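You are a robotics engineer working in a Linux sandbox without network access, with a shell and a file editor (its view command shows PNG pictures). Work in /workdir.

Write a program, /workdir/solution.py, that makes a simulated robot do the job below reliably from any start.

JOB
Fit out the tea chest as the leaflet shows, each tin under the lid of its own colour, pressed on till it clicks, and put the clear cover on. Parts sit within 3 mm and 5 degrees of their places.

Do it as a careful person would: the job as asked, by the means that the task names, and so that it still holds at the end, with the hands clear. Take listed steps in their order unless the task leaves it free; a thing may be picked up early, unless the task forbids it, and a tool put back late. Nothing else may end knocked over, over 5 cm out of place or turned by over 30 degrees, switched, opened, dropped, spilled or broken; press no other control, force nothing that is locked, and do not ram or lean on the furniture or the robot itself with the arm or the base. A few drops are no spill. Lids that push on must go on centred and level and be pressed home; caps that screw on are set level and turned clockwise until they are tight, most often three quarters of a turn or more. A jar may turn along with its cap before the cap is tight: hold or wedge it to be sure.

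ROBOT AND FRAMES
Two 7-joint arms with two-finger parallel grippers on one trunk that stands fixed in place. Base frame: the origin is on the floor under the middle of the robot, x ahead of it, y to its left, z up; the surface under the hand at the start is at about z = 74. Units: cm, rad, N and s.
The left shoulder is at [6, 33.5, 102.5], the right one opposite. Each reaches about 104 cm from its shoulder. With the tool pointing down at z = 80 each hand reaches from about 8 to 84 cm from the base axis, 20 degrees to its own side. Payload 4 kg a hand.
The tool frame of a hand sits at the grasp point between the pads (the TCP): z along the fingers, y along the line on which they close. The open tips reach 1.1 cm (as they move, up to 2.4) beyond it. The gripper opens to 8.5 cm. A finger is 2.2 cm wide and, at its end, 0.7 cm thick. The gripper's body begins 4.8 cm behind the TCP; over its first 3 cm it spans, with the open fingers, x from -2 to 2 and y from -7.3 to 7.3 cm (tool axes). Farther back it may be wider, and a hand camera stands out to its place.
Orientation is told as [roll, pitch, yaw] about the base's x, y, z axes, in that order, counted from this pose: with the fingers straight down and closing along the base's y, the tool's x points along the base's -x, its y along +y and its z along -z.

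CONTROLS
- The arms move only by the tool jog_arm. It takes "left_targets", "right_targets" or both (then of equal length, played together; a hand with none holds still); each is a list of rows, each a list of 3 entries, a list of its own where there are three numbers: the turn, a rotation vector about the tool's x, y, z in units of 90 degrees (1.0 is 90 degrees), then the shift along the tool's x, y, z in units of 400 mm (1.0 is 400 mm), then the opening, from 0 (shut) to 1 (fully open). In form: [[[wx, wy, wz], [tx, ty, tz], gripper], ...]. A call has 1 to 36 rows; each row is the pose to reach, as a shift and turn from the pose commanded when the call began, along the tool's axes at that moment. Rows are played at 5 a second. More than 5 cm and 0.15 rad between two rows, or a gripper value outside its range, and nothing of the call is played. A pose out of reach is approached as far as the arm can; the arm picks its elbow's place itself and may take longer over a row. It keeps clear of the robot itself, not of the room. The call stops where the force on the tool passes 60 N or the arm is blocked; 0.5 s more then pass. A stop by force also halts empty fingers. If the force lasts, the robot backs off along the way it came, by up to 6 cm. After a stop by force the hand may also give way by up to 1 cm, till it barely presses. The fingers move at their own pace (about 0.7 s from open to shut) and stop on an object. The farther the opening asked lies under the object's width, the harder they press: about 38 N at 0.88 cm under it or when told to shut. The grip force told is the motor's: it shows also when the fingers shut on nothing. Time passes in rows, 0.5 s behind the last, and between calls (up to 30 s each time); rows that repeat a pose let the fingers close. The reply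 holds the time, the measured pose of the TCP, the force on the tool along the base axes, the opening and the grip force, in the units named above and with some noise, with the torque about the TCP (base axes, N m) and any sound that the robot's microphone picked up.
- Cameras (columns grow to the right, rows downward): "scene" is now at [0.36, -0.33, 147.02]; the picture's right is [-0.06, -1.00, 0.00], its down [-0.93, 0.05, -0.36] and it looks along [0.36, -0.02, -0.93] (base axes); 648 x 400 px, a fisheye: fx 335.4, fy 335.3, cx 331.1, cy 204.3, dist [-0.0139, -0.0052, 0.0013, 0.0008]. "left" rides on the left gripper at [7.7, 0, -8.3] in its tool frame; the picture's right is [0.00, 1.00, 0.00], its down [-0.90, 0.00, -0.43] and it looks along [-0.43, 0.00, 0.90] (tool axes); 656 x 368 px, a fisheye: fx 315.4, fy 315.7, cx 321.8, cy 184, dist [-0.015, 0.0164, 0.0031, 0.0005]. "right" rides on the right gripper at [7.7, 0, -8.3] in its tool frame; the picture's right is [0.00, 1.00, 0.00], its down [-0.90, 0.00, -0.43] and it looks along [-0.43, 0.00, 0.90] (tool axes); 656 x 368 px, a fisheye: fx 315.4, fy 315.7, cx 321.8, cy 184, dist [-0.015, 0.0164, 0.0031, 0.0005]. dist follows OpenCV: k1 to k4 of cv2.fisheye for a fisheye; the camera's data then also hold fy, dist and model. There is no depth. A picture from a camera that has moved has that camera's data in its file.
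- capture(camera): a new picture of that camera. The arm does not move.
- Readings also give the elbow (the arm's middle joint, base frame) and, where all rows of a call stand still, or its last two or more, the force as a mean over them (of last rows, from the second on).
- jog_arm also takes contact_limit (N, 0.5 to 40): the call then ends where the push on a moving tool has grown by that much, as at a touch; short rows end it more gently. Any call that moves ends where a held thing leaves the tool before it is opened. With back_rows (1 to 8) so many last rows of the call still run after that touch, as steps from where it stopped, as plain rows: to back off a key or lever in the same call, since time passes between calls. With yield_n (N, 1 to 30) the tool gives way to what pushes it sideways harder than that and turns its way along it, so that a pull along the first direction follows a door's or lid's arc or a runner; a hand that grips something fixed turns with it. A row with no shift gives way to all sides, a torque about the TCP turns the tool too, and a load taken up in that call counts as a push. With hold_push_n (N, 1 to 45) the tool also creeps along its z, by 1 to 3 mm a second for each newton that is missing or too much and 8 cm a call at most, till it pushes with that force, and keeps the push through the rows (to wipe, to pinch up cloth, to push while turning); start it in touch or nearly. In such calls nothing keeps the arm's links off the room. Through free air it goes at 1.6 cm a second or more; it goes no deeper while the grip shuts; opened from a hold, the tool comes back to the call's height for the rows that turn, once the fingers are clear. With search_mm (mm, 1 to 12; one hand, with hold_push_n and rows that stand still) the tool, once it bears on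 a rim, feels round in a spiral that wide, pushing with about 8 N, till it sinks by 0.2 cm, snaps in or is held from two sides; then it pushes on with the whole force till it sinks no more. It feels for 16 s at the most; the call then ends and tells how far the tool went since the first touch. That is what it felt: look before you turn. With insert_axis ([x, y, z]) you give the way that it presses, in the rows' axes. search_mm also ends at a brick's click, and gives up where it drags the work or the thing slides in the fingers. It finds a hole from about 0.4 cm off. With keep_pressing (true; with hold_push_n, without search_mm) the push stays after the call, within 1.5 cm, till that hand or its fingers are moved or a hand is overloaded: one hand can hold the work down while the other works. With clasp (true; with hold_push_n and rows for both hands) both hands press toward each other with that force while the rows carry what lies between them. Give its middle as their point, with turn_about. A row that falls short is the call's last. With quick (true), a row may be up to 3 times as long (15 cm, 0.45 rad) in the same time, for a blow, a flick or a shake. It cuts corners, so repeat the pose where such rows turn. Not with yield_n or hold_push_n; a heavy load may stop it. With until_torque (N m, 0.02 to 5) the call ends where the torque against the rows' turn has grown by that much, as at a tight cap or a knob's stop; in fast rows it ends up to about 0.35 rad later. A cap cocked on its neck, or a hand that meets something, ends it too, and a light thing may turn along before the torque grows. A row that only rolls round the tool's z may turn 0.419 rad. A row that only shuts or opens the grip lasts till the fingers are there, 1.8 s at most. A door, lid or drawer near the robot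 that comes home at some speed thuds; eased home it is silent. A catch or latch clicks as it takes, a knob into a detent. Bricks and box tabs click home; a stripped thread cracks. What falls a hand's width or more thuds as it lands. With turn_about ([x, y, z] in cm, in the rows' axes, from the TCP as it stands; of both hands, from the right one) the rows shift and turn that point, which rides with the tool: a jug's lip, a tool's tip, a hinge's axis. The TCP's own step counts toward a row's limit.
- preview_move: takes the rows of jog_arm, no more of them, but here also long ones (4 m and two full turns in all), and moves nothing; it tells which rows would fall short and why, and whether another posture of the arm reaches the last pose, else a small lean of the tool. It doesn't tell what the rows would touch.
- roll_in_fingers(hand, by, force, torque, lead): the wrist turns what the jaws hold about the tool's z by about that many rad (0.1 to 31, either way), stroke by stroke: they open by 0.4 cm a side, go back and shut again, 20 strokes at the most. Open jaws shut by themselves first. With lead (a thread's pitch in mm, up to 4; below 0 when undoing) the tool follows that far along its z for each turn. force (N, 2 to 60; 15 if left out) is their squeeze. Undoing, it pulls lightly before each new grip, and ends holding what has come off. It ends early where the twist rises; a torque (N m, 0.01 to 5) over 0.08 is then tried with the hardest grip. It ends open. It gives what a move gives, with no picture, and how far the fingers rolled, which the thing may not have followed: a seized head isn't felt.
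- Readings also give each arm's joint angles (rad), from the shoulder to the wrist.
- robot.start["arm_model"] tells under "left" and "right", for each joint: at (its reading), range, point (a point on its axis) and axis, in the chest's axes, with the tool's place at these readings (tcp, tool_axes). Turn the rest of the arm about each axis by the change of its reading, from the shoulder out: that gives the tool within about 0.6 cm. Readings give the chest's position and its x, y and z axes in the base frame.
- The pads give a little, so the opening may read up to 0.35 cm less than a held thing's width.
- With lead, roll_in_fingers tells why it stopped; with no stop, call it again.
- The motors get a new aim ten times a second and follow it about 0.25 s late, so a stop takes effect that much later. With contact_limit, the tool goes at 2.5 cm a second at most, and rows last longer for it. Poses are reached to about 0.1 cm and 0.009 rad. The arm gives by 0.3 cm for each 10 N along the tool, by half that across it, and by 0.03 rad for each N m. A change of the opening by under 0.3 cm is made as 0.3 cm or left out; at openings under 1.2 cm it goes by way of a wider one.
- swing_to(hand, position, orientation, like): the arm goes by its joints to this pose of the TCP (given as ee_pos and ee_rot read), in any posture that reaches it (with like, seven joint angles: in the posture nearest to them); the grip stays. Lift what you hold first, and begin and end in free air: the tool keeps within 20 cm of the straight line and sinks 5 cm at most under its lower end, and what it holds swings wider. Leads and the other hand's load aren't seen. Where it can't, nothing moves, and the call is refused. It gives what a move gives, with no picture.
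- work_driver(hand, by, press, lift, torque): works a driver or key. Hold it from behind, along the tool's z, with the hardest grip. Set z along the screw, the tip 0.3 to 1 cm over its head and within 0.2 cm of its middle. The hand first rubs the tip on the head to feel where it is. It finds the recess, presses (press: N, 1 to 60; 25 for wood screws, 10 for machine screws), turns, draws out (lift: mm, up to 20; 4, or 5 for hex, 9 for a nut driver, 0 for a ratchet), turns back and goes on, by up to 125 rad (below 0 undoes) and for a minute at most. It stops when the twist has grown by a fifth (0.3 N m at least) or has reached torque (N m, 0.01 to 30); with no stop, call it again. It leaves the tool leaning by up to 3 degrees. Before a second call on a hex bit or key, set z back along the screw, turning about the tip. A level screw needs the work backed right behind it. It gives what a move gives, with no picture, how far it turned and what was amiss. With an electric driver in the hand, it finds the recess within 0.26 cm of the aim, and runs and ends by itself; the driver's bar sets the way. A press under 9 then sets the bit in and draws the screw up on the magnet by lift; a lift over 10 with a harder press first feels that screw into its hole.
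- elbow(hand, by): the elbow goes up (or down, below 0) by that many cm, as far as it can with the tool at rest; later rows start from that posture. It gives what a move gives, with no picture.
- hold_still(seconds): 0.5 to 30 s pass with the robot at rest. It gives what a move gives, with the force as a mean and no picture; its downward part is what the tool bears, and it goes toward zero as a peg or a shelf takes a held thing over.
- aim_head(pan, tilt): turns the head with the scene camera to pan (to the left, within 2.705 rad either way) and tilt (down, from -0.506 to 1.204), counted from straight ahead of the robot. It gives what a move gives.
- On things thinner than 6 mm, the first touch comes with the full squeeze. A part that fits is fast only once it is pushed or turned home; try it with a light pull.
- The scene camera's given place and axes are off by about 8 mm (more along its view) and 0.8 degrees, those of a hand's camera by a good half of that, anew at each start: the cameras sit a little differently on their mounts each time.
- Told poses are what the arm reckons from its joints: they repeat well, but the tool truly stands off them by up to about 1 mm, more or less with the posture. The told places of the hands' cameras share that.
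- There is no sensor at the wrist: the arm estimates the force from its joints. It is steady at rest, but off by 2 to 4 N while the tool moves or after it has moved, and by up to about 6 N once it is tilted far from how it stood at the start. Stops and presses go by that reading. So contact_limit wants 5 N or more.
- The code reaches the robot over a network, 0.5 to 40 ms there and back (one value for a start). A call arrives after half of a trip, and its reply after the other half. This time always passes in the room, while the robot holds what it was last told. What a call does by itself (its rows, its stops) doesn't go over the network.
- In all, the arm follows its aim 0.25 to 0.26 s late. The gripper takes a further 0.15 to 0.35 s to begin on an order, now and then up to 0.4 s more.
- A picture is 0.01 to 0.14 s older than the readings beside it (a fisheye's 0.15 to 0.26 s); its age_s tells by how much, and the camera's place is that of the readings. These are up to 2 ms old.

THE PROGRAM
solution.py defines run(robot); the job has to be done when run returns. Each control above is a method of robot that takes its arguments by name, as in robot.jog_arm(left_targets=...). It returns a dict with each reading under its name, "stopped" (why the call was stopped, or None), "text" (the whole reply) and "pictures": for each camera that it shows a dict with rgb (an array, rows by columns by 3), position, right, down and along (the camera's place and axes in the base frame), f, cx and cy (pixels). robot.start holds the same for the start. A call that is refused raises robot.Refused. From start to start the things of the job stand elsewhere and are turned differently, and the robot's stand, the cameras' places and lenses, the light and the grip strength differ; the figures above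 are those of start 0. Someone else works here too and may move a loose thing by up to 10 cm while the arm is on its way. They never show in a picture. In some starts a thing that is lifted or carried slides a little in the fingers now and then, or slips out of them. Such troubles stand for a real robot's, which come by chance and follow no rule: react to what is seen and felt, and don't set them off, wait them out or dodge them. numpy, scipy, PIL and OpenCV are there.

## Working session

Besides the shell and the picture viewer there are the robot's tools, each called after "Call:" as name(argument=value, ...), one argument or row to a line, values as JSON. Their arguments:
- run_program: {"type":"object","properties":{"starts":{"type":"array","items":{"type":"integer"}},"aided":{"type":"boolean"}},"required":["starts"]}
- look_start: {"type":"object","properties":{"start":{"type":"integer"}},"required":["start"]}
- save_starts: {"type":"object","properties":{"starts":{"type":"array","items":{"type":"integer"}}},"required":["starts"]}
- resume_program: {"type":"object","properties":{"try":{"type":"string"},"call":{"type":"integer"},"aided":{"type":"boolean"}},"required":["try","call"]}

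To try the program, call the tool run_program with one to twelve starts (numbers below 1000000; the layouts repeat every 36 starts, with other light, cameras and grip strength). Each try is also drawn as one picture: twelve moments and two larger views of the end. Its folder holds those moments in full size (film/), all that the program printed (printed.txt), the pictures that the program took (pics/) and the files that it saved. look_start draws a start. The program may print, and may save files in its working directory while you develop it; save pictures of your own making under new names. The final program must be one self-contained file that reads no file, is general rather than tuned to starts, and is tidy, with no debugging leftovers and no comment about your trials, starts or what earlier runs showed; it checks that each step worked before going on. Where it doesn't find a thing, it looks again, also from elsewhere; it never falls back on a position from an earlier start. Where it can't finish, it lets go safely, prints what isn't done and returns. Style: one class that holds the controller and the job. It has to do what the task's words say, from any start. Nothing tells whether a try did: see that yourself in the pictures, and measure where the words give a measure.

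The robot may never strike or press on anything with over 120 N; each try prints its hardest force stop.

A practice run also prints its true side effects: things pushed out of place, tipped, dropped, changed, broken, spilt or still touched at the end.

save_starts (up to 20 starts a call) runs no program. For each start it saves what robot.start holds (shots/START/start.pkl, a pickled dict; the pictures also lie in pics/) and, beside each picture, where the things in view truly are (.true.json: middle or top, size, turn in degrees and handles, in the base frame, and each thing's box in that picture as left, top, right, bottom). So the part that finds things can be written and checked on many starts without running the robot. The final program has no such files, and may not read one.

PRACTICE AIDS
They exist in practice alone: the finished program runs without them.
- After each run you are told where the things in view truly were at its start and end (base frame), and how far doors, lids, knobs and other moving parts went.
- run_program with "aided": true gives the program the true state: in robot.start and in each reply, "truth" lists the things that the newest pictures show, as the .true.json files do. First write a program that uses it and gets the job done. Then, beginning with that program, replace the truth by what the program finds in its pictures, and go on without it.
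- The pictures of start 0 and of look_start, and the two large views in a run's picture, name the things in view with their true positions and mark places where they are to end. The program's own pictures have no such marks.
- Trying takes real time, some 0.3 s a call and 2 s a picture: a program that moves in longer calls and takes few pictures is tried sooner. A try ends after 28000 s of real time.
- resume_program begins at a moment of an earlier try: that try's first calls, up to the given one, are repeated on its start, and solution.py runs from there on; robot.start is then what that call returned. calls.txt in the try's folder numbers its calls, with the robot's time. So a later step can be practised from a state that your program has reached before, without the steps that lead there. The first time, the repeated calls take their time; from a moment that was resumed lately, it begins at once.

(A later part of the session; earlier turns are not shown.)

```bash
cd /workdir; wc runs/041_start67/log.txt; cat dev/sum.sh; cat dev/hook.py; ls runs/041_start67
```

```text
  1291  22142 127576 runs/041_start67/log.txt
#!/bin/bash
# short digest of a run's log: odd events only
for d in "$@"; do echo "#### $d"; python3 - "$d" <<'P'
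import sys,re
L=open(f'/workdir/runs/{sys.argv[1]}/log.txt').read().split('\n')
cur='stock'; n={}; offs={}
for l in L:
    if l.startswith('==='): cur=l[4:]; n[cur]=dict(look=0,find=0,pd=0,adj=0); offs[cur]=[]
    elif cur in n:
        if '] look' in l: n[cur]['look']+=1
        if 'find>' in l or '(look_at)' in l and False: n[cur]['find']+=1
        if 'put_down>move' in l: n[cur]['pd']+=1
        if l.startswith('    offset'): m=re.search(r' (None|[\d.,+e-]+) \(',l); offs[cur].append(m.group(1).replace('0.','.'))
    if l.startswith(('LOST','Stopped','Trace','   FOUND','   FETCH','   SHOVE','   MISSED','The l','The r')): print('  ',l.strip()[:130])
    if '!!' in l and 'held thing left' not in l and 'contact_limit' not in l and 'hold_push' not in l and 'heard' not in l.split('!!')[1][:8]: print('     ',l.split(' L ')[0].split(' R ')[0].strip(),l.split('!!')[1][:110])
    m=re.search(r'grip .* (True|False) change \((\S+) (\S+) (\S+) \| (\S+) (\S+) (\S+)\)',l)
    if m and (m.group(1)=='False' or max(abs(float(m.group(i))) for i in (2,3,4))>0.25 or abs(float(m.group(6)))>2): print('  ',cur,'::',l.strip())
print('  '+'; '.join(f"{k.split(' (')[0].replace(' divider','')}@{k.split('call ')[1][:-1]} L{v['look']}{' PD%d'%v['pd'] if v['pd'] else ''} {'/'.join(o.split(',')[0] for o in offs[k])}" for k,v in n.items() if v['look']>4 or k.startswith('insp')))
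P
done


# ======================= DEBUG HOOK (dev only) =======================
import pickle, sys, time, base64, traceback
np.set_printoptions(precision=2, suppress=True, linewidth=200)
RESUME = None
ONLY = None
KEEP = ("mount", "held", "opening", "aim", "chest", "rack", "leaflet", "dividers", "tins", "lids", "scoop", "cover", "parts")


class Tap:
    def __init__(s, robot):
        s._r = robot; s.n = 0; s.start = robot.start; s.Refused = robot.Refused; s.truth = robot.start.get("truth"); s.t = 0

    def __getattr__(s, name):
        f = getattr(s._r, name)
        def call(**kw):
            s.n += 1
            try:
                r = f(**kw)
            except s.Refused as e:
                print(f"Traceback REFUSED {name} call {s.n}: {str(e)[:150]}"); raise
            if r.get("truth"): s.truth = r["truth"]
            s.t = r.get("time_s", s.t)
            if name == "swing_to": print(f"Traceback SWING call {s.n}")
            if name not in ("capture", "preview_move"):
                hand = s.hand = "left" if "left_targets" in kw else "right" if "right_targets" in kw else kw.get("hand", s.__dict__.get("hand"))
                extra = {k: v for k, v in kw.items() if not k.endswith("_targets")}
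                odd = [l for l in r["text"].split("\n") if not l.startswith(("time_s", "left_", "right_", "chest ", "head pan", "left joints allow", "right joints allow"))]
                who = [fr.name for fr in traceback.extract_stack() if fr.name not in ("call", "run", "jog", "<module>")][-2:]
                line = f"  [{s.n}] t{s.t:.0f} {'>'.join(who)} {name if name != 'jog_arm' else len(kw[hand + '_targets'])} {extra or ''}"
                if hand:
                    line += f" {hand[0].upper()} {np.array(r[hand + '_ee_pos'])} {np.round(r[hand + '_ee_rot'], 3).tolist()} F{r[hand + '_wrist_force']} w{r[hand + '_width']} g{r[hand + '_finger_force']}"
                print(line + ("  !! " + " | ".join(odd).split("; the commanded")[0].replace("the force on the tool changed by as much as was asked", "touch") + "".join(" | " + o for o in odd[1:] if o.startswith("heard")) if odd else ""))
            return r
        return call


def fig(J, p):
    f = J.figures(p)
    return f"({f[0]:.2f} {f[1]:.2f} {f[2]:.2f} | {np.degrees(f[3]):.1f} {np.degrees(f[4]):.1f} {np.degrees(f[5]):.1f})"


class Debug(TeaChestJob):
    def __init__(self, robot):
        super().__init__(Tap(robot))
        self.log = []
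        if RESUME:
            d = pickle.loads(base64.b64decode(RESUME))
            self.robot.n = d["n"]
            self.__dict__.update(d["job"])
            if "left_ee_pos" not in self.state:
                self.state = d["state"]
            self.resumed = True; self.table = self.apply(self.leaflet.pose, TABLE_FROM_LEAFLET)
            self.clicked = False
            for p in self.parts:
                p.__dict__.setdefault("fast", False); p.__dict__.setdefault("missed", [])

    def snapshot(self, tag, **more):
        job = {k: v for k, v in self.__dict__.items() if k not in ("robot", "state", "log", "resumed")}
        state = {k: v for k, v in self.state.items() if k not in ("pictures", "arm_model")}
        self.log.append(pickle.dumps(dict(n=self.robot.n, tag=tag, job=job, state=state, truth=self.robot.truth, **more)))

    def look(self, camera):
        v = super().look(camera)
        who = [fr.name for fr in traceback.extract_stack() if fr.name not in ("run", "look", "<module>")][-1]
        print(f"  [{self.robot.n}] look {camera} ({who})")
        self.snapshot("look", camera=camera, who=who, lens={k: x for k, x in v.lens.items() if k != "rgb"})
        return v

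    def true_of(self, th):
        n = {"chest": "tea chest", "scoop": "tea scoop", "cover": "clear chest cover", "tin": f"{th.colour} tea tin", "lid": f"{th.colour} tin lid", "long": "long divider", "short": "short divider"}.get(th.kind)
        return [t for t in self.robot.truth or [] if t["name"] == n]

    def versus(self, th, pose):
        c = self.true_of(th)
        if not c: return ""
        h = max(s[6] for s in SOLIDS[th.kind])
        mid = self.apply(pose, (0, 0, h / 2))
        t = min(c, key=lambda t: norm(mid - t["centre"]))
        dy = (np.degrees(self.figures(pose)[3]) - t["yaw"] - (90 if th.kind == "scoop" else 0) + 90) % 180 - 90
        return f" err{mid - t['centre']}" + ("" if th.colour else f" {dy:.1f}deg") + (f" truetilt {t['tilt']}" if t.get("tilt") else "")

    def search(self, view, thing, *a, **k):
        r = super().search(view, thing, *a, **k)
        print(f"    search {thing.name} {r[1]:.2f} {fig(self, r[0])}{self.versus(thing, r[0])}")
        return r

    def fit(self, views, thing, *a, **k):
        r = super().fit(views, thing, *a, **k)
        self.last_fit = None
        print(f"    fit {thing.name} {r[1]:.2f} {fig(self, r[0])}{self.versus(thing, r[0])}" + (f" shift {fig(self, r[2])}" if len(views) > 1 else ""))
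        return r

    def plan(self, part):
        r = super().plan(part)
        print(f"    plan {part.name} {r.hand} cost {r.cost:.1f} pick {fig(self, r.pick @ TOOL_DOWN)}")
        return r

    def offset(self, views, part):
        r = super().offset(views, part)
        print(f"    offset {part.name} {'%.2f,%+.2f' % r if r else None} {fig(self, inv(self.chest.pose) @ part.pose)}")
        return r

    def holds(self, hand):
        part = self.held[hand]
        r = super().holds(hand)
        if part and not r: print(f"LOST {part.name} call {self.robot.n} at {fig(self, self.tool(hand))}")
        return r

    def measure_grip(self, view, part):
        old = part.grip
        r = super().measure_grip(view, part)
        d = self.figures(inv(old) @ part.grip)
        print(f"    grip {part.name} {r} change {fig(self, inv(old) @ part.grip)}")
        return r

    def search_fallen(self, views, part, *a):
        r = super().search_fallen(views, part, *a)
        print(f"    search_fallen {part.name} {r[1]:.2f} {fig(self, r[0])}{self.versus(part, r[0])}")
        return r

    def survey(self, hand, point, *a):
        self.dropped = (self.current.name, [p is self.current for p in self.parts].index(True), point) if hasattr(self, "current") else None
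        if self.dropped is None: del self.dropped
        return super().survey(hand, point, *a)

    def find_fallen(self, part):
        super().find_fallen(part)
        print(f"   FOUND {part.name} call {self.robot.n} tilt {np.degrees(np.arccos(np.clip(part.pose[2, 2], -1, 1))):.0f} {fig(self, part.pose)}{self.versus(part, part.pose)}")

    def plan_fetch(self, part):
        self.snapshot("fetch", part=part.name)
        p = super().plan_fetch(part)
        if p: print(f"   FETCH {p.hand} cost {p.cost:.1f} w{p.grasp.width} o{p.opening:.1f} g{p.grasp.cost:.1f} z{p.pick[:3, 2]}" + (f" pass {p.passing.cost:.1f}" if p.passing else ""))
        return p

    def plan_shove(self, part):
        self.snapshot("shove", part=part.name)
        p = super().plan_shove(part)
        print(f"   SHOVE {p.hand} cost {p.cost:.1f} from {p.start[:3, 3]} z{p.start[:3, 2]} by {p.shift[:2, 3]}")
        return p

    def grab(self, part, plan, start=None):
        r = super().grab(part, plan, start)
        if not r: print(f"   MISSED {part.name} call {self.robot.n}")
        return r

    def install(self, part):
        self.current = part
        if part.stage == 'done': return
        print(f"=== {part.name} (call {self.robot.n})")
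        self.snapshot("install", part=part.name)
        if part.stage == 'done' or ONLY and not any(o in part.name for o in ONLY): return
        return super().install(part)

    def inspect(self):
        print(f"=== inspect (call {self.robot.n})")
        self.snapshot("install", part="inspect")
        if not ONLY or "inspect" in ONLY: super().inspect()
        self.current = self.cover

    def take_stock(self):
        if not RESUME: super().take_stock()


def _traced(name):
    inner = getattr(Debug, name)
    def wrapper(self, *a):
        try:
            return inner(self, *a)
        except RuntimeError:
            raise
        except Exception:
            traceback.print_exc(file=sys.stdout); raise
    setattr(Debug, name, wrapper)
for _n in ("install", "take_stock", "inspect"): _traced(_n)


def run(robot):
    import io
    out, sys.stdout = sys.stdout, io.StringIO()
    job = Debug(robot)
    t0 = time.process_time()
    try:
        job.run()
    except Exception:
        traceback.print_exc(file=sys.stdout)
    print("calls", job.robot.n, "cpu", round(time.process_time() - t0), "robot time", job.robot.t)
    pickle.dump(job.log, open("log.pkl", "wb"))
    text, sys.stdout = sys.stdout.getvalue(), out
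    open("log.txt", "w").write(text)
    print("\n".join(l for l in text.split("\n") if l and not l.startswith((" ", "===", "LOST"))) [-300:])
calls.txt
film
film.png
log.pkl
log.txt
pics
printed.txt
solution.py
```

```bash
cd /workdir; awk '/=== scoop \(call 341/,0' runs/041_start67/log.txt | cut -c1-210 | head -220
```

```text
=== scoop (call 341)
    plan scoop right cost 1.4 pick (65.87 -11.15 77.25 | -81.3 5.7 0.0)
  [342] t630 approach>travel 12  R [ 65.76 -10.96  83.8 ] [-0.005, 0.103, -1.419] F[0.0, -1.3, -0.2] w8.53 g0.0
  [343] look right (approach)
    search scoop 0.90 (65.73 -6.61 74.00 | 90.1 -0.0 0.0) err[-0.07  0.59  0.  ] -0.9deg
    fit scoop 0.96 (65.89 -7.13 74.00 | 91.1 -0.0 0.0) err[0.09 0.07 0.  ] 0.1deg
    fit scoop 0.77 (65.90 -7.13 74.00 | 90.8 -0.0 0.0) err[0.1  0.07 0.  ] -0.2deg
    plan scoop right cost 0.9 pick (65.95 -10.93 77.15 | -89.2 -0.0 0.0)
  [344] t633 grab>travel 8  R [ 65.97 -10.99  79.77] [0.0, 0.0, -1.555] F[-0.3, -0.1, -1.6] w3.04 g0.0
  [345] t635 grab>move 6 {'contact_limit': 10} R [ 65.99 -10.89  77.13] [0.0, 0.0, -1.555] F[-0.9, -1.0, -0.4] w3.04 g0.0
  [346] t636 grab>set_opening 2  R [ 66.   -10.88  77.11] [0.0, 0.0, -1.564] F[0.0, -0.3, -0.4] w1.2 g41.0
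  [347] t637 pick>move 3  R [ 66.   -10.9   79.12] [0.0, 0.0, -1.562] F[0.0, -0.1, -0.9] w1.2 g41.7
  [348] t642 line_up>travel 21  R [ 50.3  -15.8   86.18] [0.0, -0.29, 3.112] F[-1.1, -0.9, -1.7] w1.2 g41.5
  [349] look right (line_up)
    fit scoop 0.90 (53.05 -15.86 82.27 | -1.7 16.4 0.0) err[0.06 0.03 0.13] 0.3deg truetilt 17
    grip scoop True change (0.00 0.00 0.00 | 0.0 0.0 0.0)
    fit chest 0.97 (53.12 -5.74 74.00 | -92.0 -0.0 0.0) err[-0.08  0.06  0.  ] -0.0deg
    fit chest 0.92 (53.12 -5.74 74.00 | -92.1 -0.0 0.0) err[-0.08  0.06  0.  ] -0.1deg
  [350] t644 lower>move 3  R [ 50.23 -15.81  84.09] [0.0, -0.288, 3.103] F[-1.8, -0.8, -1.8] w1.2 g41.6
  [351] t646 place>lower 11 {'contact_limit': 8} R [ 50.23 -15.77  80.17] [0.0, -0.295, 3.103] F[-0.1, -0.4, -1.3] w1.2 g41.2
  [352] t648 release>set_opening 2  R [ 50.25 -15.71  80.12] [0.0, -0.295, 3.105] F[-1.0, 1.5, 0.5] w1.55 g0.0
  [353] t649 release>move 3  R [ 50.27 -15.83  83.64] [0.0, -0.293, 3.103] F[-1.2, -0.5, -2.1] w1.55 g0.1
  [354] t651 look_at>travel 8  R [ 50.72 -10.94  85.93] [0.0, 0.295, 3.101] F[0.5, 0.6, -0.7] w8.53 g0.1
  [355] look right (look_at)
  [356] t653 look_at>travel 6  R [ 50.29 -21.01  85.92] [0.0, 0.299, 3.103] F[0.9, -0.5, -1.3] w8.53 g0.1
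  [357] look right (look_at)
    fit chest 0.70 (53.18 -5.73 74.00 | -92.1 -0.0 0.0) err[-0.02  0.07  0.  ] -0.1deg shift (0.00 0.00 0.00 | 0.0 -0.0 0.0)
    fit chest 0.66 (53.18 -5.73 74.00 | -92.1 -0.0 0.0) err[-0.02  0.07  0.  ] -0.1deg shift (0.00 0.00 0.00 | 0.0 -0.0 0.0)
    fit scoop 0.81 (52.79 -15.67 74.80 | -3.8 -0.0 0.0) err[0.09 0.03 0.1 ] 0.2deg shift (0.00 0.00 0.00 | 0.0 -0.0 0.0)
    fit scoop 0.94 (52.79 -15.66 74.80 | -4.0 -0.0 0.0) err[0.09 0.04 0.1 ] 0.0deg shift (0.00 0.00 0.00 | 0.0 -0.0 0.0)
    fit scoop 0.75 (52.79 -15.69 74.80 | -3.4 -0.0 0.0) err[0.09 0.01 0.1 ] 0.6deg shift (0.00 0.00 0.00 | 0.0 -0.0 0.0)
    fit scoop 0.94 (52.79 -15.66 74.80 | -3.9 -0.0 0.0) err[0.09 0.04 0.1 ] 0.1deg shift (0.00 0.00 0.00 | 0.0 -0.0 0.0)
    fit scoop 0.56 (52.81 -15.68 74.73 | -4.0 -0.0 0.0) err[0.11 0.02 0.03] -0.0deg shift (0.00 0.00 0.00 | 0.0 -0.0 0.0)
    fit scoop 0.94 (52.79 -15.66 74.80 | -4.0 -0.0 0.0) err[0.09 0.04 0.1 ] 0.0deg shift (0.00 0.00 0.00 | 0.0 -0.0 0.0)
    fit scoop 0.21 (51.94 -16.03 74.14 | -0.8 -0.0 0.0) err[-0.76 -0.33 -0.56] 3.2deg shift (0.00 0.00 0.00 | 0.0 -0.0 0.0)
    fit scoop 0.21 (51.94 -16.02 74.16 | -0.1 -0.0 0.0) err[-0.76 -0.32 -0.54] 3.9deg shift (0.00 0.00 0.00 | 0.0 -0.0 0.0)
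    fit scoop 0.23 (54.09 -15.83 75.15 | -3.7 -0.0 0.0) err[ 1.39 -0.13  0.45] 0.3deg shift (0.00 0.00 0.00 | 0.0 -0.0 0.0)
    fit scoop 0.21 (54.17 -15.79 74.83 | -4.4 -0.0 0.0) err[ 1.47 -0.09  0.13] -0.4deg shift (0.00 0.00 0.00 | 0.0 -0.0 0.0)
    fit scoop 0.94 (52.79 -15.66 74.80 | -3.9 -0.0 0.0) err[0.09 0.04 0.1 ] 0.1deg shift (0.00 0.00 0.00 | 0.0 -0.0 0.0)
    fit scoop 0.94 (52.79 -15.66 74.80 | -4.0 -0.0 0.0) err[0.09 0.04 0.1 ] 0.0deg shift (0.00 0.00 0.00 | 0.0 -0.0 0.0)
    fit scoop 0.35 (52.54 -15.55 74.89 | -2.1 -0.0 0.0) err[-0.16  0.15  0.19] 1.9deg shift (0.00 0.00 0.00 | 0.0 -0.0 0.0)
    fit scoop 0.42 (52.76 -15.66 74.79 | -3.9 -0.0 0.0) err[0.06 0.04 0.09] 0.1deg shift (0.00 0.00 0.00 | 0.0 -0.0 0.0)
    fit scoop 0.40 (53.02 -15.60 74.89 | -2.3 -0.0 0.0) err[0.32 0.1  0.19] 1.7deg shift (0.00 0.00 0.00 | 0.0 -0.0 0.0)
    fit scoop 0.95 (52.79 -15.66 74.80 | -3.9 -0.0 0.0) err[0.09 0.04 0.1 ] 0.1deg shift (0.00 0.00 0.00 | 0.0 -0.0 0.0)
    fit scoop 0.13 (52.02 -15.44 74.71 | -0.6 -0.0 0.0) err[-0.68  0.26  0.01] 3.4deg shift (0.00 0.00 0.00 | 0.0 -0.0 0.0)
    fit scoop 0.08 (52.00 -15.45 74.68 | -0.8 -0.0 0.0) err[-0.7   0.25 -0.02] 3.2deg shift (0.00 0.00 0.00 | 0.0 -0.0 0.0)
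    fit scoop 0.37 (54.10 -15.43 75.06 | 1.0 -0.0 0.0) err[1.4  0.27 0.36] 5.0deg shift (0.00 0.00 0.00 | 0.0 -0.0 0.0)
    fit scoop 0.18 (54.08 -15.40 75.17 | 1.5 -0.0 0.0) err[1.38 0.3  0.47] 5.5deg shift (0.00 0.00 0.00 | 0.0 -0.0 0.0)
    fit scoop 0.38 (52.85 -14.69 74.42 | -4.8 -0.0 0.0) err[ 0.15  1.01 -0.28] -0.8deg shift (0.00 0.00 0.00 | 0.0 -0.0 0.0)
    fit scoop 0.28 (52.87 -14.70 74.42 | -5.0 -0.0 0.0) err[ 0.17  1.   -0.28] -1.0deg shift (0.00 0.00 0.00 | 0.0 -0.0 0.0)
    fit scoop 0.48 (52.30 -14.56 74.71 | -3.4 -0.0 0.0) err[-0.4   1.14  0.01] 0.6deg shift (0.00 0.00 0.00 | 0.0 -0.0 0.0)
    fit scoop 0.33 (52.30 -14.56 74.77 | -3.8 -0.0 0.0) err[-0.4   1.14  0.07] 0.2deg shift (0.00 0.00 0.00 | 0.0 -0.0 0.0)
    fit scoop 0.38 (53.21 -14.66 74.55 | -4.2 -0.0 0.0) err[ 0.51  1.04 -0.15] -0.2deg shift (0.00 0.00 0.00 | 0.0 -0.0 0.0)
    fit scoop 0.17 (53.26 -14.65 74.64 | -4.0 -0.0 0.0) err[ 0.56  1.05 -0.06] -0.0deg shift (0.00 0.00 0.00 | 0.0 -0.0 0.0)
    fit scoop 0.10 (51.90 -14.53 74.65 | -3.4 -0.0 0.0) err[-0.8   1.17 -0.05] 0.6deg shift (0.00 0.00 0.00 | 0.0 -0.0 0.0)
    fit scoop 0.12 (51.84 -14.54 74.72 | -3.9 -0.0 0.0) err[-0.86  1.16  0.02] 0.1deg shift (0.00 0.00 0.00 | 0.0 -0.0 0.0)
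    fit scoop 0.36 (54.17 -14.75 74.59 | -4.9 -0.0 0.0) err[ 1.47  0.95 -0.11] -0.9deg shift (0.00 0.00 0.00 | 0.0 -0.0 0.0)
    fit scoop 0.29 (54.17 -14.77 74.62 | -5.1 -0.0 0.0) err[ 1.47  0.93 -0.08] -1.1deg shift (0.00 0.00 0.00 | 0.0 -0.0 0.0)
    offset scoop 0.21,+0.05 (9.94 -0.03 0.75 | 88.2 -0.0 0.0)
  [358] t658 nudge>travel 20  R [ 56.33 -16.09  82.28] [-0.005, -0.349, 1.506] F[-2.3, -1.5, -0.1] w0.0 g34.6
  [359] t660 nudge>move 8 {'contact_limit': 8} R [ 56.26 -16.15  79.22] [0.005, -0.347, 1.502] F[-1.3, -2.5, -0.7] w0.0 g35.1
  [360] t662 nudge>move 5 {'contact_limit': 8} R [ 56.43 -16.75  79.31] [0.004, -0.349, 1.503] F[-1.9, -1.8, -0.8] w0.0 g35.1
  [361] t663 nudge>move 4  R [ 56.23 -16.08  83.3 ] [-0.009, -0.354, 1.501] F[-1.6, -2.4, -1.7] w0.0 g34.3
  [362] t666 look_at>travel 9  R [ 57.82 -14.12  86.86] [0.005, 0.297, 1.501] F[0.2, 0.6, -1.9] w8.53 g0.2
  [363] look right (look_at)
  [364] t668 look_at>travel 6  R [ 47.74 -13.43  86.88] [-0.003, 0.305, 1.498] F[0.6, 0.6, -1.1] w8.53 g0.2
  [365] look right (look_at)
    fit chest 0.99 (53.15 -5.79 74.00 | -92.0 -0.0 0.0) err[-0.05  0.01  0.  ] -0.0deg shift (0.00 0.00 0.00 | 0.0 -0.0 0.0)
    fit chest 0.98 (53.15 -5.79 74.00 | -92.0 -0.0 0.0) err[-0.05  0.01  0.  ] -0.0deg shift (0.00 0.00 0.00 | 0.0 -0.0 0.0)
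    fit scoop 0.74 (52.92 -15.80 74.71 | -5.5 -0.0 0.0) err[0.12 0.   0.01] 0.5deg shift (0.00 0.00 0.00 | 0.0 -0.0 0.0)
    fit scoop 0.90 (52.92 -15.81 74.71 | -5.3 -0.0 0.0) err[ 0.12 -0.01  0.01] 0.7deg shift (0.00 0.00 0.00 | 0.0 -0.0 0.0)
    fit scoop 0.41 (52.59 -15.87 75.30 | -5.8 -0.0 0.0) err[-0.21 -0.07  0.6 ] 0.2deg shift (0.00 0.00 0.00 | 0.0 -0.0 0.0)
    fit scoop 0.45 (52.62 -15.86 75.31 | -5.5 -0.0 0.0) err[-0.18 -0.06  0.61] 0.5deg shift (0.00 0.00 0.00 | 0.0 -0.0 0.0)
    fit scoop 0.72 (52.92 -15.80 74.71 | -5.4 -0.0 0.0) err[ 0.12 -0.    0.01] 0.6deg shift (0.00 0.00 0.00 | 0.0 -0.0 0.0)
    fit scoop 0.90 (52.92 -15.81 74.71 | -5.3 -0.0 0.0) err[ 0.12 -0.01  0.01] 0.7deg shift (0.00 0.00 0.00 | 0.0 -0.0 0.0)
    fit scoop 0.31 (52.16 -15.68 74.38 | -5.7 -0.0 0.0) err[-0.64  0.12 -0.32] 0.3deg shift (0.00 0.00 0.00 | 0.0 -0.0 0.0)
    fit scoop 0.35 (52.24 -15.72 74.54 | -5.4 -0.0 0.0) err[-0.56  0.08 -0.16] 0.6deg shift (0.00 0.00 0.00 | 0.0 -0.0 0.0)
    fit scoop 0.40 (54.17 -15.87 74.30 | -6.4 -0.0 0.0) err[ 1.37 -0.07 -0.4 ] -0.4deg shift (0.00 0.00 0.00 | 0.0 -0.0 0.0)
    fit scoop 0.19 (54.12 -15.89 74.42 | -5.9 -0.0 0.0) err[ 1.32 -0.09 -0.28] 0.1deg shift (0.00 0.00 0.00 | 0.0 -0.0 0.0)
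    fit scoop 0.39 (52.94 -15.56 74.74 | -2.9 -0.0 0.0) err[0.14 0.24 0.04] 3.1deg shift (0.00 0.00 0.00 | 0.0 -0.0 0.0)
    fit scoop 0.35 (52.95 -15.58 74.86 | -2.3 -0.0 0.0) err[0.15 0.22 0.16] 3.7deg shift (0.00 0.00 0.00 | 0.0 -0.0 0.0)
    fit scoop 0.37 (52.39 -15.44 74.79 | -0.5 -0.0 0.0) err[-0.41  0.36  0.09] 5.5deg shift (0.00 0.00 0.00 | 0.0 -0.0 0.0)
    fit scoop 0.19 (52.39 -15.43 74.81 | 0.0 -0.0 0.0) err[-0.41  0.37  0.11] 6.0deg shift (0.00 0.00 0.00 | 0.0 -0.0 0.0)
    fit scoop 0.40 (53.00 -15.58 74.92 | -2.4 -0.0 0.0) err[0.2  0.22 0.22] 3.6deg shift (0.00 0.00 0.00 | 0.0 -0.0 0.0)
    fit scoop 0.37 (52.99 -15.61 74.93 | -2.3 -0.0 0.0) err[0.19 0.19 0.23] 3.7deg shift (0.00 0.00 0.00 | 0.0 -0.0 0.0)
    fit scoop 0.29 (52.10 -15.36 74.58 | 0.3 -0.0 0.0) err[-0.7   0.44 -0.12] 6.3deg shift (0.00 0.00 0.00 | 0.0 -0.0 0.0)
    fit scoop 0.19 (52.16 -15.34 74.38 | 1.2 -0.0 0.0) err[-0.64  0.46 -0.32] 7.2deg shift (0.00 0.00 0.00 | 0.0 -0.0 0.0)
    fit scoop 0.37 (53.87 -15.44 74.61 | 1.1 -0.0 0.0) err[ 1.07  0.36 -0.09] 7.1deg shift (0.00 0.00 0.00 | 0.0 -0.0 0.0)
    fit scoop 0.29 (53.93 -15.39 74.53 | 1.4 -0.0 0.0) err[ 1.13  0.41 -0.17] 7.4deg shift (0.00 0.00 0.00 | 0.0 -0.0 0.0)
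    fit scoop 0.46 (52.87 -15.17 74.56 | -1.1 -0.0 0.0) err[ 0.07  0.63 -0.14] 4.9deg shift (0.00 0.00 0.00 | 0.0 -0.0 0.0)
    fit scoop 0.21 (52.84 -15.25 74.57 | -1.1 -0.0 0.0) err[ 0.04  0.55 -0.13] 4.9deg shift (0.00 0.00 0.00 | 0.0 -0.0 0.0)
    fit scoop 0.37 (52.41 -15.17 74.78 | -1.5 -0.0 0.0) err[-0.39  0.63  0.08] 4.5deg shift (0.00 0.00 0.00 | 0.0 -0.0 0.0)
    fit scoop 0.23 (52.42 -15.26 74.82 | -1.7 -0.0 0.0) err[-0.38  0.54  0.12] 4.3deg shift (0.00 0.00 0.00 | 0.0 -0.0 0.0)
    fit scoop 0.21 (53.25 -15.31 75.21 | -1.5 -0.0 0.0) err[0.45 0.49 0.51] 4.5deg shift (0.00 0.00 0.00 | 0.0 -0.0 0.0)
    fit scoop 0.17 (53.22 -15.39 75.36 | -1.1 -0.0 0.0) err[0.42 0.41 0.66] 4.9deg shift (0.00 0.00 0.00 | 0.0 -0.0 0.0)
    fit scoop 0.28 (51.83 -14.98 74.58 | 1.0 -0.0 0.0) err[-0.97  0.82 -0.12] 7.0deg shift (0.00 0.00 0.00 | 0.0 -0.0 0.0)
    fit scoop 0.12 (51.78 -14.98 74.48 | 1.5 -0.0 0.0) err[-1.02  0.82 -0.22] 7.5deg shift (0.00 0.00 0.00 | 0.0 -0.0 0.0)
    fit scoop 0.38 (53.91 -15.13 74.54 | -1.6 -0.0 0.0) err[ 1.11  0.67 -0.16] 4.4deg shift (0.00 0.00 0.00 | 0.0 -0.0 0.0)
    fit scoop 0.28 (53.88 -15.18 74.60 | -1.4 -0.0 0.0) err[ 1.08  0.62 -0.1 ] 4.6deg shift (0.00 0.00 0.00 | 0.0 -0.0 0.0)
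    offset scoop 0.19,-0.04 (10.02 0.12 0.75 | 86.7 -0.0 0.0)
  [366] t671 nudge>travel 10  R [ 56.47 -16.31  82.27] [0.005, -0.353, 1.478] F[-2.0, -1.9, 0.1] w0.0 g25.3
  [367] t673 nudge>move 8 {'contact_limit': 8} R [ 56.43 -16.38  79.27] [-0.005, -0.345, 1.482] F[-2.0, -2.5, -0.3] w0.0 g25.1
  [368] t674 nudge>move 4 {'contact_limit': 8} R [ 56.05 -16.72  79.28] [0.004, -0.352, 1.476] F[-2.1, -2.0, -0.1] w0.0 g24.7
  [369] t676 nudge>move 5  R [ 56.35 -16.32  83.17] [0.002, -0.351, 1.478] F[-1.9, -2.6, -1.2] w0.0 g25.2
  [370] t678 look_at>travel 9  R [ 57.76 -14.51  88.  ] [-0.003, 0.297, 1.475] F[0.1, -0.4, -1.4] w8.53 g0.0
  [371] look right (look_at)
  [372] t680 look_at>travel 6  R [ 47.8  -13.51  87.85] [-0.002, 0.305, 1.476] F[0.4, 1.0, -1.3] w8.53 g0.1
  [373] look right (look_at)
    fit chest 0.99 (53.15 -5.81 74.00 | -92.0 -0.0 0.0) err[-0.05 -0.01  0.  ] -0.0deg shift (0.00 0.00 0.00 | 0.0 -0.0 0.0)
    fit chest 0.95 (53.15 -5.81 74.00 | -92.0 -0.0 0.0) err[-0.05 -0.01  0.  ] -0.0deg shift (0.00 0.00 0.00 | 0.0 -0.0 0.0)
    fit scoop 0.68 (52.77 -15.92 74.83 | -6.9 -0.0 0.0) err[ 0.07 -0.02  0.13] 0.1deg shift (0.00 0.00 0.00 | 0.0 -0.0 0.0)
    fit scoop 0.82 (52.77 -15.92 74.83 | -6.5 -0.0 0.0) err[ 0.07 -0.02  0.13] 0.5deg shift (0.00 0.00 0.00 | 0.0 -0.0 0.0)
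    fit scoop 0.50 (52.71 -15.94 74.95 | -6.7 -0.0 0.0) err[ 0.01 -0.04  0.25] 0.3deg shift (0.00 0.00 0.00 | 0.0 -0.0 0.0)
    fit scoop 0.82 (52.76 -15.92 74.84 | -6.4 -0.0 0.0) err[ 0.06 -0.02  0.14] 0.6deg shift (0.00 0.00 0.00 | 0.0 -0.0 0.0)
    fit scoop 0.56 (52.84 -15.88 74.64 | -6.6 -0.0 0.0) err[ 0.14  0.02 -0.06] 0.4deg shift (0.00 0.00 0.00 | 0.0 -0.0 0.0)
    fit scoop 0.80 (52.77 -15.92 74.82 | -6.5 -0.0 0.0) err[ 0.07 -0.02  0.12] 0.5deg shift (0.00 0.00 0.00 | 0.0 -0.0 0.0)
    fit scoop 0.31 (51.89 -15.66 73.99 | -6.1 -0.0 0.0) err[-0.81  0.24 -0.71] 0.9deg shift (0.00 0.00 0.00 | 0.0 -0.0 0.0)
    fit scoop 0.19 (51.87 -15.67 73.96 | -5.7 -0.0 0.0) err[-0.83  0.23 -0.74] 1.3deg shift (0.00 0.00 0.00 | 0.0 -0.0 0.0)
    fit scoop 0.38 (54.07 -16.00 74.42 | -7.1 -0.0 0.0) err[ 1.37 -0.1  -0.28] -0.1deg shift (0.00 0.00 0.00 | 0.0 -0.0 0.0)
    fit scoop 0.26 (54.09 -16.04 74.41 | -7.1 -0.0 0.0) err[ 1.39 -0.14 -0.29] -0.1deg shift (0.00 0.00 0.00 | 0.0 -0.0 0.0)
    fit scoop 0.43 (52.76 -15.62 74.80 | -2.9 -0.0 0.0) err[0.06 0.28 0.1 ] 4.1deg shift (0.00 0.00 0.00 | 0.0 -0.0 0.0)
    fit scoop 0.31 (52.75 -15.67 74.79 | -3.6 -0.0 0.0) err[0.05 0.23 0.09] 3.4deg shift (0.00 0.00 0.00 | 0.0 -0.0 0.0)
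    fit scoop 0.44 (52.34 -15.46 74.84 | 0.0 -0.0 0.0) err[-0.36  0.44  0.14] 7.0deg shift (0.00 0.00 0.00 | 0.0 -0.0 0.0)
    fit scoop 0.34 (52.31 -15.46 74.84 | 0.3 -0.0 0.0) err[-0.39  0.44  0.14] 7.3deg shift (0.00 0.00 0.00 | 0.0 -0.0 0.0)
    fit scoop 0.33 (53.07 -15.59 75.39 | -0.2 -0.0 0.0) err[0.37 0.31 0.69] 6.8deg shift (0.00 0.00 0.00 | 0.0 -0.0 0.0)
    fit scoop 0.33 (53.03 -15.59 75.53 | -0.0 -0.0 0.0) err[0.33 0.31 0.83] 7.0deg shift (0.00 0.00 0.00 | 0.0 -0.0 0.0)
    fit scoop 0.38 (52.06 -15.43 74.42 | -1.0 -0.0 0.0) err[-0.64  0.47 -0.28] 6.0deg shift (0.00 0.00 0.00 | 0.0 -0.0 0.0)
    fit scoop 0.17 (52.08 -15.47 74.37 | -0.9 -0.0 0.0) err[-0.62  0.43 -0.33] 6.1deg shift (0.00 0.00 0.00 | 0.0 -0.0 0.0)
    fit scoop 0.42 (54.09 -15.43 74.34 | 1.0 -0.0 0.0) err[ 1.39  0.47 -0.36] 8.0deg shift (0.00 0.00 0.00 | 0.0 -0.0 0.0)
    fit scoop 0.24 (54.13 -15.44 74.30 | 1.2 -0.0 0.0) err[ 1.43  0.46 -0.4 ] 8.2deg shift (0.00 0.00 0.00 | 0.0 -0.0 0.0)
    fit scoop 0.42 (52.83 -15.27 74.81 | -0.5 -0.0 0.0) err[0.13 0.63 0.11] 6.5deg shift (0.00 0.00 0.00 | 0.0 -0.0 0.0)
    fit scoop 0.23 (52.81 -15.34 74.90 | -0.0 -0.0 0.0) err[0.11 0.56 0.2 ] 7.0deg shift (0.00 0.00 0.00 | 0.0 -0.0 0.0)
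    fit scoop 0.45 (52.33 -15.29 74.86 | -0.9 -0.0 0.0) err[-0.37  0.61  0.16] 6.1deg shift (0.00 0.00 0.00 | 0.0 -0.0 0.0)
    fit scoop 0.30 (52.31 -15.35 74.86 | -0.4 -0.0 0.0) err[-0.39  0.55  0.16] 6.6deg shift (0.00 0.00 0.00 | 0.0 -0.0 0.0)
    fit scoop 0.31 (53.42 -15.06 74.74 | 3.1 -0.0 0.0) err[0.72 0.84 0.04] 10.1deg shift (0.00 0.00 0.00 | 0.0 -0.0 0.0)
    fit scoop 0.30 (53.29 -15.08 74.91 | 4.8 -0.0 0.0) err[0.59 0.82 0.21] 11.8deg shift (0.00 0.00 0.00 | 0.0 -0.0 0.0)
    fit scoop 0.25 (51.95 -14.93 74.21 | 2.9 -0.0 0.0) err[-0.75  0.97 -0.49] 9.9deg shift (0.00 0.00 0.00 | 0.0 -0.0 0.0)
    fit scoop 0.15 (51.93 -15.00 74.11 | 4.2 -0.0 0.0) err[-0.77  0.9  -0.59] 11.2deg shift (0.00 0.00 0.00 | 0.0 -0.0 0.0)
    fit scoop 0.38 (53.79 -15.18 74.71 | 0.7 -0.0 0.0) err[1.09 0.72 0.01] 7.7deg shift (0.00 0.00 0.00 | 0.0 -0.0 0.0)
    fit scoop 0.28 (53.84 -15.23 74.63 | 1.0 -0.0 0.0) err[ 1.14  0.67 -0.07] 8.0deg shift (0.00 0.00 0.00 | 0.0 -0.0 0.0)
    offset scoop 0.26,+0.08 (10.12 -0.03 0.75 | 85.6 -0.0 0.0)
  [374] t684 nudge>travel 10  R [ 56.23 -16.48  82.27] [0.001, -0.356, 1.461] F[-1.7, -2.4, -0.5] w0.0 g31.2
  [375] t686 nudge>move 8 {'contact_limit': 8} R [ 56.31 -16.52  79.22] [0.002, -0.349, 1.454] F[-1.1, -2.2, -0.1] w0.0 g31.2
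  [376] t687 nudge>move 3 {'contact_limit': 8} R [ 56.55 -16.89  79.26] [0.002, -0.351, 1.454] F[-2.3, -1.8, -0.9] w0.0 g31.0
  [377] t688 nudge>move 5  R [ 56.22 -16.5   83.3 ] [0.0, -0.349, 1.462] F[-0.9, -2.4, -1.2] w0.0 g31.0
  [378] t692 look_at>travel 9  R [ 57.79 -14.74  88.92] [-0.004, 0.302, 1.465] F[0.7, 0.6, -2.0] w8.53 g0.0
  [379] look right (look_at)
  [380] t694 look_at>travel 6  R [ 47.83 -13.54  88.87] [-0.002, 0.302, 1.457] F[-0.4, 1.1, -1.6] w8.53 g0.1
  [381] look right (look_at)
    fit chest 0.99 (53.15 -5.83 74.00 | -92.0 -0.0 0.0) err[-0.05 -0.03  0.  ] -0.0deg shift (0.00 0.00 0.00 | 0.0 -0.0 0.0)
    fit chest 0.91 (53.15 -5.83 74.00 | -92.0 -0.0 0.0) err[-0.05 -0.03  0.  ] -0.0deg shift (0.00 0.00 0.00 | 0.0 -0.0 0.0)
    fit scoop 0.66 (52.92 -16.21 74.81 | -3.0 -0.0 0.0) err[ 0.02 -0.51  0.11] 8.0deg shift (0.00 0.00 0.00 | 0.0 -0.0 0.0)
    fit scoop 0.67 (52.93 -16.20 74.79 | -2.8 -0.0 0.0) err[ 0.03 -0.5   0.09] 8.2deg shift (0.00 0.00 0.00 | 0.0 -0.0 0.0)
    fit scoop 0.37 (52.43 -16.20 75.20 | -2.1 -0.0 0.0) err[-0.47 -0.5   0.5 ] 8.9deg shift (0.00 0.00 0.00 | 0.0 -0.0 0.0)
    fit scoop 0.37 (52.55 -16.29 75.47 | -3.0 -0.0 0.0) err[-0.35 -0.59  0.77] 8.0deg shift (0.00 0.00 0.00 | 0.0 -0.0 0.0)
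    fit scoop 0.66 (52.93 -16.21 74.80 | -2.9 -0.0 0.0) err[ 0.03 -0.51  0.1 ] 8.1deg shift (0.00 0.00 0.00 | 0.0 -0.0 0.0)
    fit scoop 0.67 (52.93 -16.20 74.78 | -2.8 -0.0 0.0) err[ 0.03 -0.5   0.08] 8.2deg shift (0.00 0.00 0.00 | 0.0 -0.0 0.0)
    fit scoop 0.21 (52.01 -16.04 74.33 | -1.1 -0.0 0.0) err[-0.89 -0.34 -0.37] 9.9deg shift (0.00 0.00 0.00 | 0.0 -0.0 0.0)
    fit scoop 0.17 (52.12 -16.08 74.51 | -0.3 -0.0 0.0) err[-0.78 -0.38 -0.19] 10.7deg shift (0.00 0.00 0.00 | 0.0 -0.0 0.0)
    fit scoop 0.32 (54.09 -15.94 74.42 | 1.2 -0.0 0.0) err[ 1.19 -0.24 -0.28] 12.2deg shift (0.00 0.00 0.00 | 0.0 -0.0 0.0)
    fit scoop 0.17 (54.08 -15.99 74.52 | 1.7 -0.0 0.0) err[ 1.18 -0.29 -0.18] 12.7deg shift (0.00 0.00 0.00 | 0.0 -0.0 0.0)
    fit scoop 0.42 (52.94 -15.40 74.58 | -6.4 -0.0 0.0) err[ 0.04  0.3  -0.12] 4.6deg shift (0.00 0.00 0.00 | 0.0 -0.0 0.0)
    fit scoop 0.27 (52.97 -15.51 74.61 | -6.5 -0.0 0.0) err[ 0.07  0.19 -0.09] 4.5deg shift (0.00 0.00 0.00 | 0.0 -0.0 0.0)
    fit scoop 0.37 (52.35 -15.29 74.96 | -3.6 -0.0 0.0) err[-0.55  0.41  0.26] 7.4deg shift (0.00 0.00 0.00 | 0.0 -0.0 0.0)
    fit scoop 0.22 (52.33 -15.27 74.93 | -3.4 -0.0 0.0) err[-0.57  0.43  0.23] 7.6deg shift (0.00 0.00 0.00 | 0.0 -0.0 0.0)
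    fit scoop 0.35 (53.16 -15.42 75.11 | -4.1 -0.0 0.0) err[0.26 0.28 0.41] 6.9deg shift (0.00 0.00 0.00 | 0.0 -0.0 0.0)
    fit scoop 0.27 (53.20 -15.39 75.23 | -3.4 -0.0 0.0) err[0.3  0.31 0.53] 7.6deg shift (0.00 0.00 0.00 | 0.0 -0.0 0.0)
    fit scoop 0.31 (52.10 -15.14 74.36 | -2.7 -0.0 0.0) err[-0.8   0.56 -0.34] 8.3deg shift (0.00 0.00 0.00 | 0.0 -0.0 0.0)
    fit scoop 0.15 (52.07 -15.12 74.32 | -2.6 -0.0 0.0) err[-0.83  0.58 -0.38] 8.4deg shift (0.00 0.00 0.00 | 0.0 -0.0 0.0)
    fit scoop 0.41 (53.90 -15.36 74.70 | -1.8 -0.0 0.0) err[1.   0.34 0.  ] 9.2deg shift (0.00 0.00 0.00 | 0.0 -0.0 0.0)
    fit scoop 0.29 (53.89 -15.36 74.70 | -1.8 -0.0 0.0) err[ 0.99  0.34 -0.  ] 9.2deg shift (0.00 0.00 0.00 | 0.0 -0.0 0.0)
    fit scoop 0.33 (52.85 -15.08 74.27 | -2.7 -0.0 0.0) err[-0.05  0.62 -0.43] 8.3deg shift (0.00 0.00 0.00 | 0.0 -0.0 0.0)
    fit scoop 0.25 (52.80 -15.07 74.16 | -2.4 -0.0 0.0) err[-0.1   0.63 -0.54] 8.6deg shift (0.00 0.00 0.00 | 0.0 -0.0 0.0)
    fit scoop 0.33 (52.32 -15.12 74.86 | -2.9 -0.0 0.0) err[-0.58  0.58  0.16] 8.1deg shift (0.00 0.00 0.00 | 0.0 -0.0 0.0)
    fit scoop 0.22 (52.36 -15.17 74.96 | -3.8 -0.0 0.0) err[-0.54  0.53  0.26] 7.2deg shift (0.00 0.00 0.00 | 0.0 -0.0 0.0)
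    fit scoop 0.36 (53.25 -15.20 75.19 | -1.4 -0.0 0.0) err[0.35 0.5  0.49] 9.6deg shift (0.00 0.00 0.00 | 0.0 -0.0 0.0)
    fit scoop 0.31 (53.25 -15.24 75.26 | -1.8 -0.0 0.0) err[0.35 0.46 0.56] 9.2deg shift (0.00 0.00 0.00 | 0.0 -0.0 0.0)
    fit scoop 0.17 (51.96 -14.96 74.10 | -2.4 -0.0 0.0) err[-0.94  0.74 -0.6 ] 8.6deg shift (0.00 0.00 0.00 | 0.0 -0.0 0.0)
    fit scoop 0.17 (51.99 -15.05 74.15 | -2.1 -0.0 0.0) err[-0.91  0.65 -0.55] 8.9deg shift (0.00 0.00 0.00 | 0.0 -0.0 0.0)
    fit scoop 0.40 (54.06 -15.12 74.34 | -1.5 -0.0 0.0) err[ 1.16  0.58 -0.36] 9.5deg shift (0.00 0.00 0.00 | 0.0 -0.0 0.0)
    fit scoop 0.24 (54.08 -15.17 74.29 | -1.2 -0.0 0.0) err[ 1.18  0.53 -0.41] 9.8deg shift (0.00 0.00 0.00 | 0.0 -0.0 0.0)
    offset scoop 0.26,+0.04 (10.36 0.15 0.75 | 89.3 -0.0 0.0)
=== cover (call 381)
=== inspect (call 381)
  [382] t697 survey>travel 7  R [46.55 -6.5  90.93] [0.003, -0.003, 1.33] F[-0.3, -0.1, -1.4] w8.53 g0.0
  [383] look right (survey)
  [384] t700 survey>travel 15  R [56.8  -0.88 90.84] [0.003, 0.0, 2.878] F[-0.6, 0.0, -1.5] w8.53 g0.0
  [385] look right (survey)
  [386] t704 survey>travel 15  R [59.74 -5.35 90.79] [0.003, 0.002, -1.854] F[-0.4, -1.3, -1.9] w8.53 g0.0
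  [387] look right (survey)
  [388] t707 survey>travel 15  R [ 49.25 -10.69  90.89] [0.003, 0.0, -0.303] F[-1.1, -0.6, -2.2] w8.53 g0.1
  [389] look right (survey)
    fit chest 0.75 (53.20 -5.76 74.00 | -92.0 -0.0 0.0) err[0.   0.04 0.  ] -0.0deg shift (0.00 0.00 0.00 | 0.0 -0.0 0.0)
    fit chest 0.73 (53.20 -5.76 74.00 | -92.0 -0.0 0.0) err[0.   0.04 0.  ] -0.0deg shift (0.00 0.00 0.00 | 0.0 -0.0 0.0)
    fit red lid 0.83 (56.83 2.95 78.89 | -137.0 -0.0 0.0) err[-0.07  0.05 -0.06] shift (0.00 0.00 0.00 | 0.0 -0.0 0.0)
    fit red lid 0.78 (56.83 2.95 78.89 | -137.0 -0.0 0.0) err[-0.07  0.05 -0.06] shift (0.00 0.00 0.00 | 0.0 -0.0 0.0)
    fit red lid 0.80 (56.82 2.95 78.90 | -137.0 -0.0 0.0) err[-0.08  0.05 -0.05] shift (0.00 0.00 0.00 | 0.0 -0.0 0.0)
    fit red lid 0.78 (56.83 2.95 78.89 | -137.0 -0.0 0.0) err[-0.07  0.05 -0.06] shift (0.00 0.00 0.00 | 0.0 -0.0 0.0)
    fit red lid 0.81 (56.83 2.95 78.89 | -137.0 -0.0 0.0) err[-0.07  0.05 -0.06] shift (0.00 0.00 0.00 | 0.0 -0.0 0.0)
    fit red lid 0.78 (56.83 2.95 78.89 | -137.0 -0.0 0.0) err[-0.07  0.05 -0.06] shift (0.00 0.00 0.00 | 0.0 -0.0 0.0)
    fit red lid 0.81 (56.83 2.95 78.89 | -137.0 -0.0 0.0) err[-0.07  0.05 -0.06] shift (0.00 0.00 0.00 | 0.0 -0.0 0.0)
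    fit red lid 0.78 (56.83 2.95 78.89 | -137.0 -0.0 0.0) err[-0.07  0.05 -0.06] shift (0.00 0.00 0.00 | 0.0 -0.0 0.0)
    fit red lid 0.83 (56.82 2.95 78.89 | -137.0 -0.0 0.0) err[-0.08  0.05 -0.06] shift (0.00 0.00 0.00 | 0.0 -0.0 0.0)
    fit red lid 0.78 (56.83 2.95 78.89 | -137.0 -0.0 0.0) err[-0.07  0.05 -0.06] shift (0.00 0.00 0.00 | 0.0 -0.0 0.0)
    offset red lid 0.07,+0.04 (-8.83 3.32 4.85 | -45.0 -0.0 0.0)
    fit green lid 0.70 (56.64 -3.46 78.92 | -137.0 -0.0 0.0) err[ 0.04  0.04 -0.03] shift (0.00 0.00 0.00 | 0.0 -0.0 0.0)
    fit green lid 0.77 (56.66 -3.46 78.90 | -137.0 -0.0 0.0) err[ 0.06  0.04 -0.05] shift (0.00 0.00 0.00 | 0.0 -0.0 0.0)
    fit green lid 0.70 (56.61 -3.47 78.96 | -137.0 -0.0 0.0) err[0.01 0.03 0.01] shift (0.00 0.00 0.00 | 0.0 -0.0 0.0)
    fit green lid 0.75 (56.65 -3.46 78.90 | -137.0 -0.0 0.0) err[ 0.05  0.04 -0.05] shift (0.00 0.00 0.00 | 0.0 -0.0 0.0)
    fit green lid 0.72 (56.65 -3.46 78.91 | -137.0 -0.0 0.0) err[ 0.05  0.04 -0.04] shift (0.00 0.00 0.00 | 0.0 -0.0 0.0)
    fit green lid 0.77 (56.66 -3.46 78.90 | -137.0 -0.0 0.0) err[ 0.06  0.04 -0.05] shift (0.00 0.00 0.00 | 0.0 -0.0 0.0)
    fit green lid 0.69 (56.64 -3.46 78.92 | -137.0 -0.0 0.0) err[ 0.04  0.04 -0.03] shift (0.00 0.00 0.00 | 0.0 -0.0 0.0)
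    fit green lid 0.77 (56.66 -3.46 78.90 | -137.0 -0.0 0.0) err[ 0.06  0.04 -0.05] shift (0.00 0.00 0.00 | 0.0 -0.0 0.0)
    fit green lid 0.69 (56.63 -3.46 78.94 | -137.0 -0.0 0.0) err[ 0.03  0.04 -0.01] shift (0.00 0.00 0.00 | 0.0 -0.0 0.0)
    fit green lid 0.75 (56.65 -3.46 78.90 | -137.0 -0.0 0.0) err[ 0.05  0.04 -0.05] shift (0.00 0.00 0.00 | 0.0 -0.0 0.0)
    offset green lid 0.14,+0.05 (-2.42 3.37 4.85 | -45.0 -0.0 0.0)
    fit yellow lid 0.81 (56.31 -10.07 78.92 | -137.0 -0.0 0.0) err[ 0.01  0.03 -0.03] shift (0.00 0.00 0.00 | 0.0 -0.0 0.0)
    fit yellow lid 0.79 (56.31 -10.06 78.92 | -137.0 -0.0 0.0) err[ 0.01  0.04 -0.03] shift (0.00 0.00 0.00 | 0.0 -0.0 0.0)
    fit yellow lid 0.84 (56.31 -10.07 78.92 | -137.0 -0.0 0.0) err[ 0.01  0.03 -0.03] shift (0.00 0.00 0.00 | 0.0 -0.0 0.0)
    fit yellow lid 0.79 (56.31 -10.06 78.92 | -137.0 -0.0 0.0) err[ 0.01  0.04 -0.03] shift (0.00 0.00 0.00 | 0.0 -0.0 0.0)
```

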